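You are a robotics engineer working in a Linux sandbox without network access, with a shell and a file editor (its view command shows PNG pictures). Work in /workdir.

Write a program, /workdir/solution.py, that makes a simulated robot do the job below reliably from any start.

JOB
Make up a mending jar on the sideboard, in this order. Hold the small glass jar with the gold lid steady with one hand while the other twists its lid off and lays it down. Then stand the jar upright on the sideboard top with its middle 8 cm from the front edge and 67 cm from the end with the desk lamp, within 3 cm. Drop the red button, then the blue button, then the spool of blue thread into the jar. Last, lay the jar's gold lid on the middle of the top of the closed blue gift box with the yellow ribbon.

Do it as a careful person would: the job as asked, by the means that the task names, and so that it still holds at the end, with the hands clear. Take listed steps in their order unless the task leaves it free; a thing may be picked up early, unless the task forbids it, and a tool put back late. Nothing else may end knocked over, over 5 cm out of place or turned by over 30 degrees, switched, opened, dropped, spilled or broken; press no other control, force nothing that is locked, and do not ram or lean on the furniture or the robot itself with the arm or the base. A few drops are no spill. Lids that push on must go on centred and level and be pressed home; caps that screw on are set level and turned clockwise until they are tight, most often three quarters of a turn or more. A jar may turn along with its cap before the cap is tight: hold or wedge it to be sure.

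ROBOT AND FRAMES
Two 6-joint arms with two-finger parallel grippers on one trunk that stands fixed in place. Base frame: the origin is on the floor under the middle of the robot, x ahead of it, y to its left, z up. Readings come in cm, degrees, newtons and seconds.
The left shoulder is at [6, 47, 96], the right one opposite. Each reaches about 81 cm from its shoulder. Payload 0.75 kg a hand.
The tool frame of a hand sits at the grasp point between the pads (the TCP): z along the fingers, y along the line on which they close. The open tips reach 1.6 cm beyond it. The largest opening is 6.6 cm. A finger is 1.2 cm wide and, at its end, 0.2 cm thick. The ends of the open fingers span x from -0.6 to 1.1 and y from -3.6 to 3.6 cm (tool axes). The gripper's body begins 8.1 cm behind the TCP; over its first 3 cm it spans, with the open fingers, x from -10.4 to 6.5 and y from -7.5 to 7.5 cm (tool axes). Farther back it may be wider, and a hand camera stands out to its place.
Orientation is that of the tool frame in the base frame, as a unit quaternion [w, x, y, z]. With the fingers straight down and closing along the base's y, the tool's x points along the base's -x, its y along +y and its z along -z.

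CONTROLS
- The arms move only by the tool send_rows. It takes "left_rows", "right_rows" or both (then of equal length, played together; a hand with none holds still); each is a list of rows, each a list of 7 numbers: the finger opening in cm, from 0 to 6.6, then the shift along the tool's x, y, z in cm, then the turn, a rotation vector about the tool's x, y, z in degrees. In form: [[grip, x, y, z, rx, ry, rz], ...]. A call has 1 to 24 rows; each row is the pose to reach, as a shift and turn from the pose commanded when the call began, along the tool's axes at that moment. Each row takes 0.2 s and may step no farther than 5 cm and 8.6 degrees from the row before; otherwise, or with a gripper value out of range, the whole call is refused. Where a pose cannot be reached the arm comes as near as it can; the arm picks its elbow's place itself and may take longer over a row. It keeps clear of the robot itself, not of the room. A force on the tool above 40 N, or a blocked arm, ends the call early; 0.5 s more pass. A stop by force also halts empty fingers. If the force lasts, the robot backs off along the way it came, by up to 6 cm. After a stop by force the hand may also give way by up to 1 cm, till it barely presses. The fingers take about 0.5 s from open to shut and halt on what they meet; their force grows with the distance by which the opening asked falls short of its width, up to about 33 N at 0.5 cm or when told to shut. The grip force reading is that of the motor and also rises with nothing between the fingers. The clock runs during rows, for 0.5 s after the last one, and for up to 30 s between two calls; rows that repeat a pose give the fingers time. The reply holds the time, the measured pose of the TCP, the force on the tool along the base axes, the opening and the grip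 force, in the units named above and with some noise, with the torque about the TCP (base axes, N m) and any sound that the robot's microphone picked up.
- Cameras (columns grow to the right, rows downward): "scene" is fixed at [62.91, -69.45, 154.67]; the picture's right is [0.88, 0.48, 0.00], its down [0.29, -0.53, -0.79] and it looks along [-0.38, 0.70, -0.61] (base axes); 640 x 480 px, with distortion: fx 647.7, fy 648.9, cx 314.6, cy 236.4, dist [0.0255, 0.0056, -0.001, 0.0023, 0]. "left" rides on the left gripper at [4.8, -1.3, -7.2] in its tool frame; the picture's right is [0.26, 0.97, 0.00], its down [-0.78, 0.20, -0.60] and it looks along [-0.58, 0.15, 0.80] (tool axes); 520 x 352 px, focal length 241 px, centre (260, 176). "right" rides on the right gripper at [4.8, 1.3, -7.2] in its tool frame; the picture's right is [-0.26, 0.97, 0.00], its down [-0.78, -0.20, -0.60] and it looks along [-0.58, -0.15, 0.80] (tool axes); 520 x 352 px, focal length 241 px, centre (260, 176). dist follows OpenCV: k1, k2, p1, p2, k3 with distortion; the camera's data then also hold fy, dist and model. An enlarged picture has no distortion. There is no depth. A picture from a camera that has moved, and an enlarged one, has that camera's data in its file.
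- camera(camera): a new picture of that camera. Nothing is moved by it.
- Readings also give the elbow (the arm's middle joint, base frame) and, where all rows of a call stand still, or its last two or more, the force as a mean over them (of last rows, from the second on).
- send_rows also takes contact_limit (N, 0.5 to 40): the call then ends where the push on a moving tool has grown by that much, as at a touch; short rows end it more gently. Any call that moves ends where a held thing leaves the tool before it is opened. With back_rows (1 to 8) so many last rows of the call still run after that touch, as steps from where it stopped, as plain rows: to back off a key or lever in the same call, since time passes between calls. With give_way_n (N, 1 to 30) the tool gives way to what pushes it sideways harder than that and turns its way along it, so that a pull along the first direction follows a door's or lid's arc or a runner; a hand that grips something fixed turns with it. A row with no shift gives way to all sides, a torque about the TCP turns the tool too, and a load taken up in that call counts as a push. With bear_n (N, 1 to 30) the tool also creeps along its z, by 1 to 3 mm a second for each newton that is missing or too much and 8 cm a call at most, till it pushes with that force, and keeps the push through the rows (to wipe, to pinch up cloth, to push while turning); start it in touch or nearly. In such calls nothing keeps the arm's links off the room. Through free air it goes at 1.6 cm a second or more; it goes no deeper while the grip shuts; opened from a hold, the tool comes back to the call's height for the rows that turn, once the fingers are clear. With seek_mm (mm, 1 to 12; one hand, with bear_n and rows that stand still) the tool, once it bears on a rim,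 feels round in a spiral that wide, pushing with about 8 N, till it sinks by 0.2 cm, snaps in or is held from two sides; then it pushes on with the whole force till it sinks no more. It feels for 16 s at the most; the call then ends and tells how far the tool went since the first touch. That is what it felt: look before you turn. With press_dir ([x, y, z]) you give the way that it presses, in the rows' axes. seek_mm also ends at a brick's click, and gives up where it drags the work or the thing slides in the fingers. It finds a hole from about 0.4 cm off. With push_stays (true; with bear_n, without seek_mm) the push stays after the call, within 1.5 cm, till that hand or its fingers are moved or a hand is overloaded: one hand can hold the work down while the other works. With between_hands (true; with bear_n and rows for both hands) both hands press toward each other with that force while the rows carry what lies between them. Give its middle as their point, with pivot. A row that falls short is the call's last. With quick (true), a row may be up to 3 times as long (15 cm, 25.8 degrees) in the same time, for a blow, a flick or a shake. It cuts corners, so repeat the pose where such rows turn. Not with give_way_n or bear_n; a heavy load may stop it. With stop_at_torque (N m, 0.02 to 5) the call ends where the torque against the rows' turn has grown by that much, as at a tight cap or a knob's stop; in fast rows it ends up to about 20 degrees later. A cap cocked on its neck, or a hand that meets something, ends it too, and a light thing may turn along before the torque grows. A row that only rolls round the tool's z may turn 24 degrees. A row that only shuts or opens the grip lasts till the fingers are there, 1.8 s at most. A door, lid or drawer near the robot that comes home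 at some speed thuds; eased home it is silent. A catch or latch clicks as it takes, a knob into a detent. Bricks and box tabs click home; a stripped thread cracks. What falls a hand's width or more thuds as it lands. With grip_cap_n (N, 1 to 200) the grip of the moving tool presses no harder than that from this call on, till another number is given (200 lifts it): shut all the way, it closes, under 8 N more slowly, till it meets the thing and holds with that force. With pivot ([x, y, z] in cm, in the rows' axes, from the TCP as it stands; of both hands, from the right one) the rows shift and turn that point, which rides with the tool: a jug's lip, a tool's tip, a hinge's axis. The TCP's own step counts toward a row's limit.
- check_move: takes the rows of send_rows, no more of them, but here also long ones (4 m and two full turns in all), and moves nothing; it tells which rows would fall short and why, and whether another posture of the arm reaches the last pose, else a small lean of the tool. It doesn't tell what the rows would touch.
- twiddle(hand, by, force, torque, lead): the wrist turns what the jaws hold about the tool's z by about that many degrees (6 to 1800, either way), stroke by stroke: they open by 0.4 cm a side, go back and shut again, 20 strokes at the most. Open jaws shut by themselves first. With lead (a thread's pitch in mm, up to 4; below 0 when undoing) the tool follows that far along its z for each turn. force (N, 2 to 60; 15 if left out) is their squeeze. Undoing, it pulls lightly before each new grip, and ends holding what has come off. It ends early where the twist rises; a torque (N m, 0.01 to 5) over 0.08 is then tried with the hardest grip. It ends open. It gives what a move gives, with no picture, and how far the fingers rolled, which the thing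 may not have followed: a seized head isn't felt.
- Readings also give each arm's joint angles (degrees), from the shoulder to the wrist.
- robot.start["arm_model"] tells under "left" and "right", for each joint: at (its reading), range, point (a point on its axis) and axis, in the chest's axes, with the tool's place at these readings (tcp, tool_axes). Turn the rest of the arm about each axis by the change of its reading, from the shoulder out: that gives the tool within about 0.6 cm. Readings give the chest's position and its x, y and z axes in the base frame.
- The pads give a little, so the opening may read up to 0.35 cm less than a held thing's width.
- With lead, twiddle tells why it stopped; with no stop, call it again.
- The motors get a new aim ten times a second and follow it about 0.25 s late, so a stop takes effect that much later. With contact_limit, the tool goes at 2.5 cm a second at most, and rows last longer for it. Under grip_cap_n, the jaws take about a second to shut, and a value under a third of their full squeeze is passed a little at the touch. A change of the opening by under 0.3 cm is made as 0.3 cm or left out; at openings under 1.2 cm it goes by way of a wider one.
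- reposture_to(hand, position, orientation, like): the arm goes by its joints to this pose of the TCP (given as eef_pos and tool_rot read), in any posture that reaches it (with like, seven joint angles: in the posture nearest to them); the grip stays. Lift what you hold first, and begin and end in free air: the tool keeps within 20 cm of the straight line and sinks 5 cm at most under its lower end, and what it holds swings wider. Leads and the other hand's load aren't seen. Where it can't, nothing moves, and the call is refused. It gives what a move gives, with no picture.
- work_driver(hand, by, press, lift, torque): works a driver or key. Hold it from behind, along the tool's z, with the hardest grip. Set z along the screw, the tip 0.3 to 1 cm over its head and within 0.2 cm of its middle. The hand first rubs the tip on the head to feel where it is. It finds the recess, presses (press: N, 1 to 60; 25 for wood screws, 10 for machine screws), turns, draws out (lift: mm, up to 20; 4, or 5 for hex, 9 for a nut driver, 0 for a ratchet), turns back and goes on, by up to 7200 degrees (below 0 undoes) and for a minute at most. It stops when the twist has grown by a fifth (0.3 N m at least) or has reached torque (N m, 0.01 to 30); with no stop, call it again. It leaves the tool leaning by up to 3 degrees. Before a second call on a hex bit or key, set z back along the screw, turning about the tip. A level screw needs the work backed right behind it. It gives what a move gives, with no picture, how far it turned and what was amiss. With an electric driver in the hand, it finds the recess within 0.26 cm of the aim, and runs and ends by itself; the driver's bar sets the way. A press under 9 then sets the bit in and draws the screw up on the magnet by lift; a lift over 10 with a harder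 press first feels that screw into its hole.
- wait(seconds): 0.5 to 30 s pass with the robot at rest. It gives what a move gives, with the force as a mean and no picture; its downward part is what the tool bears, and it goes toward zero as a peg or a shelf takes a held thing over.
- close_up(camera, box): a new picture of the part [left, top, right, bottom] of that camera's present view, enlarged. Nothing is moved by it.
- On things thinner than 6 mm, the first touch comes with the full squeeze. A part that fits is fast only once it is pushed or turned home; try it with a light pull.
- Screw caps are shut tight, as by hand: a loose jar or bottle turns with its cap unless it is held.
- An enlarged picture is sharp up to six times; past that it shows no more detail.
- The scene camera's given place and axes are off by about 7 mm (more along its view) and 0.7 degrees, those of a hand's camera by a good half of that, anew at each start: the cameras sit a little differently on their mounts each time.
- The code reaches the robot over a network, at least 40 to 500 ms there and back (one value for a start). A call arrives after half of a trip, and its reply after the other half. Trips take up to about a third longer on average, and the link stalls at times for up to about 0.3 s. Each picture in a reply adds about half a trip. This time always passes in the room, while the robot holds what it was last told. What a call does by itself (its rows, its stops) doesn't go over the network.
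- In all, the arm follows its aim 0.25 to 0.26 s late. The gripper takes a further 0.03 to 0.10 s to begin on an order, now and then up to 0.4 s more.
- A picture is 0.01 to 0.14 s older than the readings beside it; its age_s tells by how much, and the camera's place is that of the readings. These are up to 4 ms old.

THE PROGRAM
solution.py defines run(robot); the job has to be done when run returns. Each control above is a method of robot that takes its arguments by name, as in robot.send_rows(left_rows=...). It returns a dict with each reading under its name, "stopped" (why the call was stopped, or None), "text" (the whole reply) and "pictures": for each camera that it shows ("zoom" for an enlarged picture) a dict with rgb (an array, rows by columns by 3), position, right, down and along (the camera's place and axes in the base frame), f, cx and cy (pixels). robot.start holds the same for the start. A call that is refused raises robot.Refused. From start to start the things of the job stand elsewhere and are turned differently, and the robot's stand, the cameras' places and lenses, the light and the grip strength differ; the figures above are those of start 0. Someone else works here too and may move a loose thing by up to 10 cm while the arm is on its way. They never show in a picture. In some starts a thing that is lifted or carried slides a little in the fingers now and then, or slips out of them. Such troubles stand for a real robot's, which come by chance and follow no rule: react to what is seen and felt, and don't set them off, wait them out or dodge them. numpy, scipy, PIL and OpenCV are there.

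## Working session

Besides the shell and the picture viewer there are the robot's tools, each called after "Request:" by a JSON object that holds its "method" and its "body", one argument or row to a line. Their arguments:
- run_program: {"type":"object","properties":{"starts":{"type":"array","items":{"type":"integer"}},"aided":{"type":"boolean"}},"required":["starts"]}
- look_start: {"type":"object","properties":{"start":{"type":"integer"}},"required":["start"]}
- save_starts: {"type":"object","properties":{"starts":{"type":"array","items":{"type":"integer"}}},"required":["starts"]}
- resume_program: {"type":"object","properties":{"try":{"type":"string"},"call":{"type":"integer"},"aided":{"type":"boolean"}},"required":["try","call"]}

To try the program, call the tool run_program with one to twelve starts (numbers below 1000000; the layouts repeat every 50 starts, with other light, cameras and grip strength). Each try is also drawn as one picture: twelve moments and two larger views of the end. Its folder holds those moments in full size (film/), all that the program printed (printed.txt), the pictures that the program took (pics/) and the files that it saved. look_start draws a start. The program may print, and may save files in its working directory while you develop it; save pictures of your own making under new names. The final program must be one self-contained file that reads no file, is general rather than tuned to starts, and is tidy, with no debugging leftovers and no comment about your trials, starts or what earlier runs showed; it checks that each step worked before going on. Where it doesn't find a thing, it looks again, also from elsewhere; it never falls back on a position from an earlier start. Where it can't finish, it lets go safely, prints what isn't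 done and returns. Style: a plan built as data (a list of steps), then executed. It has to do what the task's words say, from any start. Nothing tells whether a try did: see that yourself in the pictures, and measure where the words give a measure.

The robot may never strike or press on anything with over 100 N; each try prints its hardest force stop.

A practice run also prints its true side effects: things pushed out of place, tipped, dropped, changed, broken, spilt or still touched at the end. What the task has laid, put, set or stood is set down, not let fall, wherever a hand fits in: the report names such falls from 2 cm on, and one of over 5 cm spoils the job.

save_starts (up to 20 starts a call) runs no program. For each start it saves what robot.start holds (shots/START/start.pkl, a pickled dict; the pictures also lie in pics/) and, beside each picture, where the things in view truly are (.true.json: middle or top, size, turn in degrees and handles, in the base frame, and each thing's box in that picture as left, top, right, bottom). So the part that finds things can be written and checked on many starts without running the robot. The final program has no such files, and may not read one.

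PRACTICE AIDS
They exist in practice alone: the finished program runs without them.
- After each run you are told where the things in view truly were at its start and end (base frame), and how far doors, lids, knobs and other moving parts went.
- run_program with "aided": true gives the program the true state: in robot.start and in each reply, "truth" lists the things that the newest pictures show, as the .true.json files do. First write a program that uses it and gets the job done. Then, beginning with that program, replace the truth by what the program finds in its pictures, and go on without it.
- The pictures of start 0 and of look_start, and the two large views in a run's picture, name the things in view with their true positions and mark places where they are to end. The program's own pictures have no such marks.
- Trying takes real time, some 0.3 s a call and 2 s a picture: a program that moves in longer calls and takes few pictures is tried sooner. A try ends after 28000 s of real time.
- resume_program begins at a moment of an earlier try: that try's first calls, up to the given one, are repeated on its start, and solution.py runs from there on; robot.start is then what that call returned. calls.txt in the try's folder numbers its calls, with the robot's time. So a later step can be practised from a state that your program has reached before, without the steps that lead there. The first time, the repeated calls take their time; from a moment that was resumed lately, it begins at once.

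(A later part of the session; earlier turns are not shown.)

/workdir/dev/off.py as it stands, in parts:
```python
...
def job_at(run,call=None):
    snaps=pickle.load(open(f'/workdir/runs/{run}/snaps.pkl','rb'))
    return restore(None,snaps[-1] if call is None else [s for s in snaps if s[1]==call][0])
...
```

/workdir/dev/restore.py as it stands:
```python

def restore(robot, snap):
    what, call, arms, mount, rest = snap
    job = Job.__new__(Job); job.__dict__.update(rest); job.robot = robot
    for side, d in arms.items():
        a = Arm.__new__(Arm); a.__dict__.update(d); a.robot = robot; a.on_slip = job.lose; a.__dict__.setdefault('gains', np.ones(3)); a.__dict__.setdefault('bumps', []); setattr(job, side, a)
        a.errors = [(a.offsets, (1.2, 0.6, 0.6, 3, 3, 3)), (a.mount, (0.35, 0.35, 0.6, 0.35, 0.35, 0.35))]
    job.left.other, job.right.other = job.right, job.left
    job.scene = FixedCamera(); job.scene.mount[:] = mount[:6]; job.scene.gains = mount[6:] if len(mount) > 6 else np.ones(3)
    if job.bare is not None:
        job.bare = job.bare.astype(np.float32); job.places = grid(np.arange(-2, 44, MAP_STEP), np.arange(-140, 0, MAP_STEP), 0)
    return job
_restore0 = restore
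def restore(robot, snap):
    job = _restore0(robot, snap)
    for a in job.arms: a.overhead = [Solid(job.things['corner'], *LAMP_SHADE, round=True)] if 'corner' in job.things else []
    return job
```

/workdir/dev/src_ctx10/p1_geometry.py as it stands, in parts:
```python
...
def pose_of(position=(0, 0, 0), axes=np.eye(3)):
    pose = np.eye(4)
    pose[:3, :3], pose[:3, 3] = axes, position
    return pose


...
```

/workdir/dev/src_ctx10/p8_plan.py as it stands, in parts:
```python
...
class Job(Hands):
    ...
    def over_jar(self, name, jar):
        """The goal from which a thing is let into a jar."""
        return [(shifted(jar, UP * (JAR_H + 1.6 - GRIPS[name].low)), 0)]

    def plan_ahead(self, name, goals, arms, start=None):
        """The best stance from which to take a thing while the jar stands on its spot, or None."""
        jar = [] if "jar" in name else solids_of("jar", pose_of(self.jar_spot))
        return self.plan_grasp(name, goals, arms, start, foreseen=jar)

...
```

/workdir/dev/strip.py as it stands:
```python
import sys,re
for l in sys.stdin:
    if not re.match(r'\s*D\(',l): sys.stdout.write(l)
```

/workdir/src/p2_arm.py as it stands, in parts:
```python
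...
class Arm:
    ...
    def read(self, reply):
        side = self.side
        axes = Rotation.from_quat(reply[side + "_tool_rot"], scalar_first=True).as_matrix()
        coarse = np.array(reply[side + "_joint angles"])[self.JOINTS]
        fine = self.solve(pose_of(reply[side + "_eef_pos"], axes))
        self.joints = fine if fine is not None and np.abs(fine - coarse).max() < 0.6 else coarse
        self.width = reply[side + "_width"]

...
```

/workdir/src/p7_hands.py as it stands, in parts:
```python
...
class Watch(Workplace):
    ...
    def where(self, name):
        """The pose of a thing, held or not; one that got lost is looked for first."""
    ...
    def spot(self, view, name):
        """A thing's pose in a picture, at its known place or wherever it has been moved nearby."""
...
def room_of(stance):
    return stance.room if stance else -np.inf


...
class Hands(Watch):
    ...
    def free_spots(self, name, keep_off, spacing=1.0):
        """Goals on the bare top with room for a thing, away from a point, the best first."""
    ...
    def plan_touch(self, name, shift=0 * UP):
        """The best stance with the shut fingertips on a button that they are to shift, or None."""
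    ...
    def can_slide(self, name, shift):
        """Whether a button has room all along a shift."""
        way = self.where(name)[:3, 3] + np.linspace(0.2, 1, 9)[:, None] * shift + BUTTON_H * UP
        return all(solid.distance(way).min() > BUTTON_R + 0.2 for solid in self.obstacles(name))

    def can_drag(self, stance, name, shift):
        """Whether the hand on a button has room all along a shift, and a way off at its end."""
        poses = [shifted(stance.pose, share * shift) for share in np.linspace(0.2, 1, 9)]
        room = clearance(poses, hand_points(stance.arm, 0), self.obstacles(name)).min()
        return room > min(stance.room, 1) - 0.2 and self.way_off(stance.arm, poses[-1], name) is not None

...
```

```bash
cd /workdir; cat > dev/u25.py <<'EOF'
exec(open('/workdir/dev/off.py').read())
job=job_at(sys.argv[1],int(sys.argv[2]));name='red button';self=job
D=lambda *a:None
goals=job.over_jar(name,job.where('jar'))
print({k:v[:3,3] for k,v in job.things.items()})
t=time.time();stance,start=job.plan_touch(name),job.where(name)[:3,3];print('plan_touch',time.time()-t,stance.room)
spots=[spot for spot,_ in self.free_spots(name,self.jar_spot,2)]
shifts=sorted((spot[:3,3]-start for spot in spots),key=norm)[:60]
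shifts=[s for s in shifts if self.can_slide(name,s)]
for s in shifts:
    t=time.time()
    own=[sh for sh in (1,.7,.45,.25) if self.can_drag(stance,name,sh*s)]
    onward=self.plan_ahead(name,goals,self.free_arms,pose_of(start+s))
    line=f'{s} own {own[:1]} onward {room_of(onward):.1f} {onward.cost if onward else 0:.2f}'
    if room_of(onward)>0.8 and onward.cost<1.8:
        tch=self.plan_touch(name,s)
        line+=f' touch {room_of(tch):.1f} '+str([sh for sh in (1,.7,.45,.25) if tch and self.can_drag(tch,name,sh*s)][:1])
    print(line,round(time.time()-t,1))
EOF
python3 dev/u25.py 053_start38 127
```

```text
{'gift box': array([44.6 , 17.97, 80.  ]), 'red button': array([55.45, 11.54, 80.  ]), 'spool': array([29.51,  0.58, 80.  ]), 'blue button': array([33.5 , -4.43, 80.  ]), 'corner': array([28.4 , 70.37, 80.  ]), 'cash box': array([57.69, -8.  , 80.  ]), 'till': array([ 44.4 , -47.13,  80.  ]), 'lid': array([ 43.7 , -22.49,  80.  ]), 'jar': array([36.6 ,  3.55, 80.  ])}
plan_touch 1.2607591152191162 1.395416066868495
[0.95 0.83 0.  ] own [] onward -inf 0.00 1.3
[2.95 2.83 0.  ] own [] onward 0.3 1.57 1.3
[-0.05 -4.17  0.  ] own [] onward -inf 0.00 1.5
[ 4.95 -1.17  0.  ] own [] onward 0.7 0.63 1.1
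[-2.05  4.83  0.  ] own [0.25] onward -inf 0.00 2.0
[4.95 1.83 0.  ] own [] onward 1.3 1.14 touch -inf [] 4.4
[ 1.95 -5.17  0.  ] own [] onward -inf 0.00 1.1
[-2.05 -5.17  0.  ] own [0.25] onward -inf 0.00 1.6
[ 3.95 -4.17  0.  ] own [] onward 0.4 0.76 1.1
[0.95 5.83 0.  ] own [1] onward 0.3 1.98 1.7
[3.95 4.83 0.  ] own [] onward 1.1 1.27 touch 0.3 [0.25] 3.0
[-5.05 -4.17  0.  ] own [] onward -inf 0.00 1.7
[ 5.95 -3.17  0.  ] own [] onward 1.2 0.65 touch -inf [] 3.0
[-1.05  6.83  0.  ] own [0.7] onward 0.4 2.13 1.8
[ 6.95 -0.17  0.  ] own [] onward 1.7 0.57 touch -inf [] 3.7
[5.95 3.83 0.  ] own [] onward 1.3 0.61 touch -inf [] 4.9
[2.95 6.83 0.  ] own [] onward 0.8 1.56 touch 0.8 [] 3.1
[7.95 1.83 0.  ] own [] onward 1.7 0.53 touch -inf [] 3.8
[ 7.95 -2.17  0.  ] own [] onward 1.7 0.69 touch -inf [] 3.5
[ 6.95 -5.17  0.  ] own [] onward 0.5 1.29 0.8
[0.95 8.83 0.  ] own [0.7] onward 1.6 1.74 touch 0.8 [0.25] 3.8
[5.95 6.83 0.  ] own [] onward 1.3 0.48 touch -inf [] 4.6
[-8.05 -4.17  0.  ] own [] onward 0.4 1.53 2.4
[7.95 4.83 0.  ] own [] onward 1.7 0.38 touch -inf [] 3.9
[3.95 8.83 0.  ] own [] onward 1.0 0.77 touch 0.6 [] 3.2
[-1.05  9.83  0.  ] own [0.45] onward 0.7 1.65 1.9
[ 9.95 -0.17  0.  ] own [] onward 1.8 0.89 touch -inf [] 3.6
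[9.95 2.83 0.  ] own [] onward 1.9 0.79 touch -inf [] 3.1
[ 9.95 -3.17  0.  ] own [] onward 1.8 1.08 touch -inf [] 3.2
[ 1.95 10.83  0.  ] own [0.7] onward 1.2 0.72 touch 0.8 [] 4.9
[7.95 7.83 0.  ] own [] onward 1.6 0.23 touch -inf [] 4.3
[-10.05  -5.17   0.  ] own [] onward 0.3 0.99 2.7
[5.95 9.83 0.  ] own [] onward 1.3 0.37 touch 0.4 [] 2.8
[9.95 5.83 0.  ] own [] onward 1.9 0.67 touch -inf [] 4.2
[10.95 -5.17  0.  ] own [] onward 0.3 1.98 0.5
[ 3.95 11.83  0.  ] own [0.25] onward 1.6 0.69 touch 0.8 [] 3.4
[ 0.95 12.83  0.  ] own [0.45] onward 1.5 0.71 touch 0.8 [0.25] 4.4
[-10.05  -8.17   0.  ] own [] onward 1.0 0.93 touch 1.5 [] 4.2
[8.95 9.83 0.  ] own [] onward 1.6 0.27 touch -inf [] 4.2
[10.95  7.83  0.  ] own [] onward 2.2 0.82 touch -inf [] 4.2
[ 6.95 11.83  0.  ] own [] onward 1.7 0.18 touch 0.4 [] 2.8
[-2.05 13.83  0.  ] own [0.25] onward 1.6 0.88 touch 0.8 [] 4.2
[-12.05  -7.17   0.  ] own [] onward 0.3 0.73 2.8
[ 2.95 13.83  0.  ] own [0.7] onward 2.0 0.56 touch 0.8 [] 4.1
[-0.05 14.83  0.  ] own [0.45] onward 1.7 0.52 touch 0.8 [1] 4.3
[ 5.95 13.83  0.  ] own [] onward 1.7 0.12 touch 0.4 [] 3.1
[10.95 10.83  0.  ] own [] onward 1.9 0.78 touch -inf [] 4.8
[ 8.95 12.83  0.  ] own [] onward 1.6 0.25 touch -inf [] 4.1
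[-12.05 -10.17   0.  ] own [] onward 1.5 0.55 touch 1.5 [] 5.1
[ 1.95 15.83  0.  ] own [0.45] onward 1.4 0.10 touch 0.8 [] 4.4
[ 4.95 15.83  0.  ] own [0.45] onward 1.7 0.11 touch 0.6 [] 3.1
[ 7.95 14.83  0.  ] own [] onward 1.7 0.17 touch 0.4 [] 2.8
[-1.05 16.83  0.  ] own [0.25] onward 1.6 0.38 touch 0.8 [] 4.7
```

```bash
cd /workdir && ls && wc -l src/*.py dev/src/*.py 2>/dev/null; cat dev/build.sh
```

```text
__pycache__
dev
pics
runs
shots
solution.py
src
start0
  166 src/p1_geometry.py
  295 src/p2_arm.py
  332 src/p3_vision.py
  102 src/p4_room.py
  124 src/p5_survey.py
  200 src/p6_job.py
  477 src/p7_hands.py
  349 src/p8_plan.py
 2045 total
#!/bin/bash
# build.sh [final | extra files]  -> solution.py
cd /workdir
if [ "$1" = final ]; then cat src/p*.py | python3 dev/strip.py > solution.py; else cat src/p*.py "$@" dev/hook.py > solution.py; fi
python3 -m py_compile solution.py && wc -l solution.py
```

```bash
cd /workdir && cat src/p8_plan.py
```

```text
# ---------------------------------------------------------------- the job

JAR_FROM_FRONT, JAR_FROM_END, JAR_TOLERANCE = 8.0, 67.0, 3.0
STROKE, THREAD_RISE = 290, 0.5  # one twist of the wrist, and how far the lid rises in it


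class Job(Hands):
    """The steps of the job. Each may be begun again after a trouble."""

    lid_is_loose = False

    @property
    def jar_spot(self):
        return carry(self.things["corner"], (JAR_FROM_FRONT, -JAR_FROM_END, 0))

    @property
    def bow(self):
        return shifted(self.where("gift box"), BOW_H * UP)

    def twisting_pose(self, jar):
        """The right hand's pose on the lid of a closed jar, at the start of a stroke."""
        tilt = turn(np.degrees(np.cross(UP, jar[:3, 2])))
        axes = tilt @ pointing(self.right.heading_to(jar[:3, 3]), 0, STROKE / 2)
        return pose_of(carry(jar, UP * (CLOSED_JAR_H - LID_H + 0.25 + TIP_Z)), axes)

    def stations(self):
        """Places low over the top at which the right hand can twist the lid, with their costs."""
        corner, options = self.things["corner"], []
        for depth in (6, 9, 12):
            for height in (11, 13, 15):
                for along in np.arange(0, 40, 2.0):
                    jar = corner @ pose_of((depth, -JAR_FROM_END - along, height))
                    if self.right.stretch(backed(self.twisting_pose(jar), 5)) < 56.5:
                        options.append((jar, 0.03 * along + 0.05 * height - 0.06 * depth))
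                        break
        return options

    def survey(self):
        """Calibrate both arms and find the sideboard's corner and all that stands on the top."""
        views, middle = self.look_round()
        self.find_things(views, middle)
        self.map_top(views)
        for name in list(self.astray):
            self.hunt(name)

    def stands_at(self, name, place, tolerance):
        """Whether a thing stands upright on its own at a place."""
        pose = self.where(name)
        return not self.holder(name) and upright(pose) and norm(pose[:3, 3] - place) < tolerance

    def over_jar(self, name, jar):
        """The goal from which a thing is let into a jar."""
        return [(shifted(jar, UP * (JAR_H + 1.6 - GRIPS[name].low)), 0)]

    def plan_ahead(self, name, goals, arms, start=None):
        """The best stance from which to take a thing while the jar stands on its spot, or None."""
        jar = [] if "jar" in name else solids_of("jar", pose_of(self.jar_spot))
        return self.plan_grasp(name, goals, arms, start, foreseen=jar)

    def free_small_things(self):
        """Move those of the small things that the jar would shut in once it stands on its spot."""
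        for arm in self.arms:
            if arm.holds:
                self.put_aside(arm.holds)
        for name in SMALL_THINGS:
            goals = self.over_jar(name, pose_of(self.jar_spot))
            later = room_of(self.plan_ahead(name, goals, self.arms))
            D('ahead', name, round(later, 2))
            if later < 1.5 * TIGHT and room_of(self.plan_grasp(name, goals, self.arms)) > later + TIGHT:
                self.relay(name, goals, self.arms, np.inf)

    def fetch(self, name, goals, arms=None):
        """Get a thing into a hand that can take it to a goal, by way of a handier spot if need be."""
        holder = self.holder(name)
        if holder in (arms or self.arms):
            if self.plan_release(holder, goals, GRIPS[name].openings[-1]):
                return holder
            self.put_aside(name)
        arms = arms or self.free_arms
        for moves_left in range(6, -1, -1):
            stance = self.plan_grasp(name, goals, arms)
            room, cost = room_of(stance), stance.cost if stance else np.inf
            if not moves_left or not (
                    name in BUTTONS and room < TIGHT and self.slide_clear(name, goals, room)
                    or name in self.things and cost > AWKWARD and self.relay(name, goals, arms, cost)):
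                break
        return self.pick(stance, name)

    def handy_spots(self, name, goals, arms, spots):
        """Those of the spots from which one of these hands easily takes a thing to a goal."""
        for spot in spots:
            onward = self.plan_ahead(name, goals, arms, spot)
            if room_of(onward) > 2 * TIGHT and onward.cost < AWKWARD:
                yield spot

    def slide_clear(self, name, goals, room):
        """Drag a button out of a place that leaves the open fingers only that much room."""
        stance, start = self.plan_touch(name), self.where(name)[:3, 3]
        D('touch plan', stance and (stance.arm.side, stance.pose[:3, 2], stance.room, stance.cost), room)
        if room_of(stance) <= room + TIGHT:
            return False
        spots = [spot for spot, _ in self.free_spots(name, self.jar_spot, 2)]
        shifts = sorted((spot[:3, 3] - start for spot in spots), key=norm)[:60]
        shifts = sorted((shift for shift in shifts if self.can_slide(name, shift)),
                        key=lambda shift: not self.can_drag(stance, name, shift))[:35]
        spots = self.handy_spots(name, goals, self.free_arms, (pose_of(start + shift) for shift in shifts))
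        for spot in islice(spots, 8):
            shift = spot[:3, 3] - start
            touches = filter(None, (self.plan_touch(name, shift), stance))
            for share, touch in product((1, 0.7, 0.45, 0.25), touches):
                if self.can_drag(touch, name, share * shift):
                    self.drag(touch, name, share * shift)
                    return True
        return False

    def relay(self, name, goals, arms, direct_cost):
        """Move a thing to a spot from which one of these hands can take it to a goal."""
        start = self.where(name)[:3, 3]
        spots = [spot for spot, _ in self.free_spots(name, self.jar_spot, 3)
                 if any(arm.covers(spot[:3, 3]) for arm in arms)
                 and any(arm.covers(spot[:3, 3]) and arm.covers(start) for arm in self.free_arms)]
        spots.sort(key=lambda spot: max(norm(spot[:3, 3] - arm.shoulder) for arm in self.arms))
        for spot in self.handy_spots(name, goals, arms, spots[:15]):
            stance = self.plan_grasp(name, [(spot, 0)], self.free_arms)
            if stance and stance.cost < direct_cost - 0.3:
                self.set_down(self.pick(stance, name), [(spot, 0)])
                return True
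        return False

    def jar_sits_well(self):
        """Whether the left hand has the closed jar by its body, squarely and clear of the lid."""
        hand = inverse(self.left.held_at)
        return self.left.holds == "closed jar" and hand[2, 3] < 3.5 and abs(hand[2, 2] + 0.1) < 0.22

    def hold_jar(self):
        """Take the closed jar from the side and hold it where the other hand gets at its lid."""
        name, stations, left = "closed jar", self.stations(), self.left

        def steadying():
            return None if left.holds else self.plan_grasp(name, stations, [left], grip=STEADYING_GRIP)

        if not self.jar_sits_well():
            if self.right.holds:
                self.put_aside(name)
            if not (steadying() or self.stands_at(name, self.bow[:3, 3], 2.5)):
                self.set_down(self.fetch(name, [(self.bow, 0)], [left]), [(self.bow, 0)])
            if not steadying():
                self.hover(self.fetch(name, stations, [self.right]), stations, OPEN, 0)
            self.pick(steadying(), name)
        if self.jar_sits_well():
            self.hover(left, stations, OPEN, 0)
            self.check_grasp(self.look(left))
        if not self.jar_sits_well():
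            raise Trouble("the jar has slid in the fingers")

    def twist_lid_off(self):
        left, right = self.left, self.right
        if self.holder("jar") or "jar" in self.things or "jar" in self.astray:
            return
        if not self.jar_sits_well():
            self.hold_jar()
        jar = self.where("closed jar")
        stance = Stance(right, self.twisting_pose(jar), (OPEN,), way_out=jar[:3, 2])
        jar = self.close_in(stance, "closed jar")
        try:
            right.settle(stance.pose, 0.7)
            lid_at = inverse(right.pose) @ jar @ pose_of(UP * (CLOSED_JAR_H - LID_H))
            width = right.set_grip(0)
            if abs(width - 2 * LID_R) > 0.4:
                raise Trouble("the fingers have missed the lid")
            if not self.lid_is_loose:
                right.roll(-STROKE, THREAD_RISE)
            self.try_lid()
        except Trouble:
            self.let_go(right, OPEN, stance.way_out)
            raise
        left.holds = "jar"
        right.holds, right.held_at, right.held_width = "lid", lid_at, width
        right.settle(backed(right.pose, 2), within=0.5)
        self.check_grasp(self.look(right))

    def try_lid(self):
        """Pull lightly at the lid and feel whether the jar stays behind."""
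        start, jar = self.right.pose, self.left.pose
        self.right.move(backed(start, 1.8), 0.3)
        D('apart', (self.right.pose - start)[2, 3], (self.left.pose - jar)[2, 3])
        self.lid_is_loose = (self.right.pose - start)[2, 3] - (self.left.pose - jar)[2, 3] > 0.8
        if not self.lid_is_loose:
            self.right.move(start, 0.5)
            raise Trouble("the lid is still on")

    def spare_spots(self, name, arms):
        """Goals on the top within reach of one of these hands, clear of where the jar is to stand."""
        return [(spot, cost) for spot, cost in self.free_spots(name, self.jar_spot, 1.5)
                if any(arm.covers(spot[:3, 3]) for arm in arms)][:60]

    def put_aside(self, name):
        arm = self.holder(name) or self.fetch(name, self.spare_spots(name, self.free_arms)[:6])
        self.set_down(arm, self.spare_spots(name, [arm]))

    def lay_lid_down(self):
        left, right = self.left, self.right
        self.twist_lid_off()
        if right.holds:
            stance = self.plan_release(right, self.spare_spots("lid", [right]), OPEN)
            if left.holds and (stance is None or stance.room < 2 * TIGHT):
                right.move(right.drawn_in(shifted(right.pose, 3 * UP), 57.5))
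                asides = [(pose_of(self.jar_spot + (0, 2, z)), 0.05 * z) for z in range(11, 24, 2)]
                self.hover(left, asides, OPEN, 0)
            self.put_aside("lid")
        self.where("lid")

    def stand_jar(self):
        spot = self.jar_spot
        if self.stands_at("jar", spot, JAR_TOLERANCE - 0.8):
            return
        loose = [name for name in (*SMALL_THINGS, "lid") if name in self.things]
        for name in loose:
            if norm((self.things[name][:3, 3] - spot)[:2]) < JAR_R + CYLINDERS[name][0] + 0.3:
                self.put_aside(name)
        others = [solid for name in loose for solid in solids_of(name, self.things[name])]
        places = [spot, *(spot + ring(1.0, 0, 6))]
        rooms = [min([3.0] + [solid.distance(place) - JAR_R for solid in others]) for place in places]
        goals = [(pose_of(place), 0.4 * norm(place - spot) - 0.5 * room)
                 for place, room in zip(places, rooms) if room > 0.2]
        self.set_down(self.fetch("jar", goals, [self.right] if self.left.holds else None), goals)
        if not self.stands_at("jar", spot, JAR_TOLERANCE - 0.8):
            raise Trouble("the jar is not on its spot")

    def shows_in_jar(self, view, name):
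        """Whether a picture shows a thing's colour where it would lie in the jar."""
        heights, least = ((3.5, 5.0), 0.06) if name == "spool" else ((0.7, 1.5), 0.015)  # it may be on edge
        points = np.concatenate([ring(radius, z) for radius in np.arange(0.3, 2.2, 0.3) for z in heights])
        pixels = view.project(carry(self.observe(view, "jar"), points))
        share = sample(view.colours[SHAPES[name].marks[0][0]], pixels).mean()
        D('in jar', name, round(share, 3))
        return share > least

    def lies_in_jar(self, name, *views):
        """Whether a thing shows in the jar, in these pictures or in others taken from above."""
        views = chain(views, islice(self.glances(self.where("jar")[:3, 3]), 3))
        return any(self.shows_in_jar(view, name) for view in views)

    def drop_in_jar(self, name):
        if name not in self.astray or not self.lies_in_jar(name):
            arm = self.release_over_jar(name)
            if not self.lies_in_jar(name, self.look(arm)):
                raise Trouble(f"the {name} does not show in the jar")
        self.stand_jar()
        del self.astray[name]

    def release_over_jar(self, name):
        """Hold a thing in the jar's mouth, as low as the fingers go, and let it go."""
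        grip, before = GRIPS[name], self.where("jar")
        goals = self.over_jar(name, before)
        arm = self.fetch(name, goals)
        stance, _ = self.hover(arm, goals, grip.openings[-1], grip.low)
        view = self.look(arm)
        self.check_grasp(view)
        jar = self.observe(view, "jar")
        if gap(jar, before)[0] > 1.5:
            raise Trouble("the jar has been moved")
        target = levelled(arm, shifted(jar, UP * JAR_H))
        tips = carry(target, finger_slices(arm.width)[:, 0])[..., 2].min()
        arm.settle(shifted(target, 0.8 * UP), 0.7)
        arm.settle(shifted(target, UP * (jar[2, 3] + JAR_H + 0.4 - tips)), 0.7)
        self.lose(name, jar[:3, 3])
        self.let_go(arm, grip.openings[-1] + 0.4, stance.way_out)
        return arm

    def lay_lid_on_box(self):
        goal = self.bow
        if not self.stands_at("lid", goal[:3, 3], 1.2):
            self.set_down(self.fetch("lid", [(goal, 0)]), [(goal, 0)])
        if not self.stands_at("lid", goal[:3, 3], 1.2):
            raise Trouble("the lid is not on the middle of the box")

    def withdraw(self):
        """Draw the hands clear; what has been moved from its place meanwhile is put back."""
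        self.stand_jar()
        self.lay_lid_on_box()
        for arm in self.arms:
            self.park(arm)
        if moves := self.notice_moves():
            raise Trouble(f"the {moves[0]} has been moved")

    def take_stock(self):
        """After a trouble, see what the hands hold and how; a lid may have fallen back onto its jar."""
        for arm in self.arms:
            if arm.holds:
                view = self.look(arm)
                if arm.holds == "jar" and "lid" in self.astray:
                    top = carry(self.where("jar"), ring(1.5, CLOSED_JAR_H))
                    if sample(view.colours["gold or glare"], view.project(top)).mean() > 0.7:
                        arm.holds = "closed jar"
                        del self.astray["lid"]
                self.check_grasp(view)

    def give_up(self):
        """Set down what the hands still hold and draw them clear."""
        for arm in (self.right, self.left) * 2:
            with suppress(Trouble, self.robot.Refused):
                if arm.holds:
                    box = self.where("gift box")
                    beside_bow = [(box @ pose_of((x, y, GIFT_H)), 3) for x, y in product((-4, 4), repeat=2)]
                    self.set_down(arm, self.spare_spots(arm.holds, [arm]) + beside_bow)
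            with suppress(Trouble, self.robot.Refused):
                if not arm.holds:
                    self.park(arm)


PLAN = [
    ("survey the sideboard", Job.survey, ()),
    ("see that the small things can be got at", Job.free_small_things, ()),
    ("hold the jar steady", Job.hold_jar, ()),
    ("twist its lid off", Job.twist_lid_off, ()),
    ("lay the lid down", Job.lay_lid_down, ()),
    ("stand the jar on its spot", Job.stand_jar, ()),
    ("drop the red button into the jar", Job.drop_in_jar, ("red button",)),
    ("drop the blue button into the jar", Job.drop_in_jar, ("blue button",)),
    ("drop the spool into the jar", Job.drop_in_jar, ("spool",)),
    ("lay the lid on the gift box", Job.lay_lid_on_box, ()),
    ("draw the hands clear", Job.withdraw, ()),
]
ATTEMPTS = 7


def execute(job, plan):
    for done, (what, step, arguments) in enumerate(plan):
        for attempt in range(ATTEMPTS):
            try:
                D('==', what, SNAP(job, what))
                if attempt:
                    job.take_stock()
                step(job, *arguments)
                break
            except (Trouble, job.robot.Refused) as trouble:
                print(f"{what}: {trouble}")
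                D('TROUBLE', trouble, len(job.robot.log))
        else:
            job.give_up()
            print("Not done:", "; ".join(what for what, _, _ in plan[done:]))
            return


def run(robot):
    execute(Job(robot), PLAN)
```

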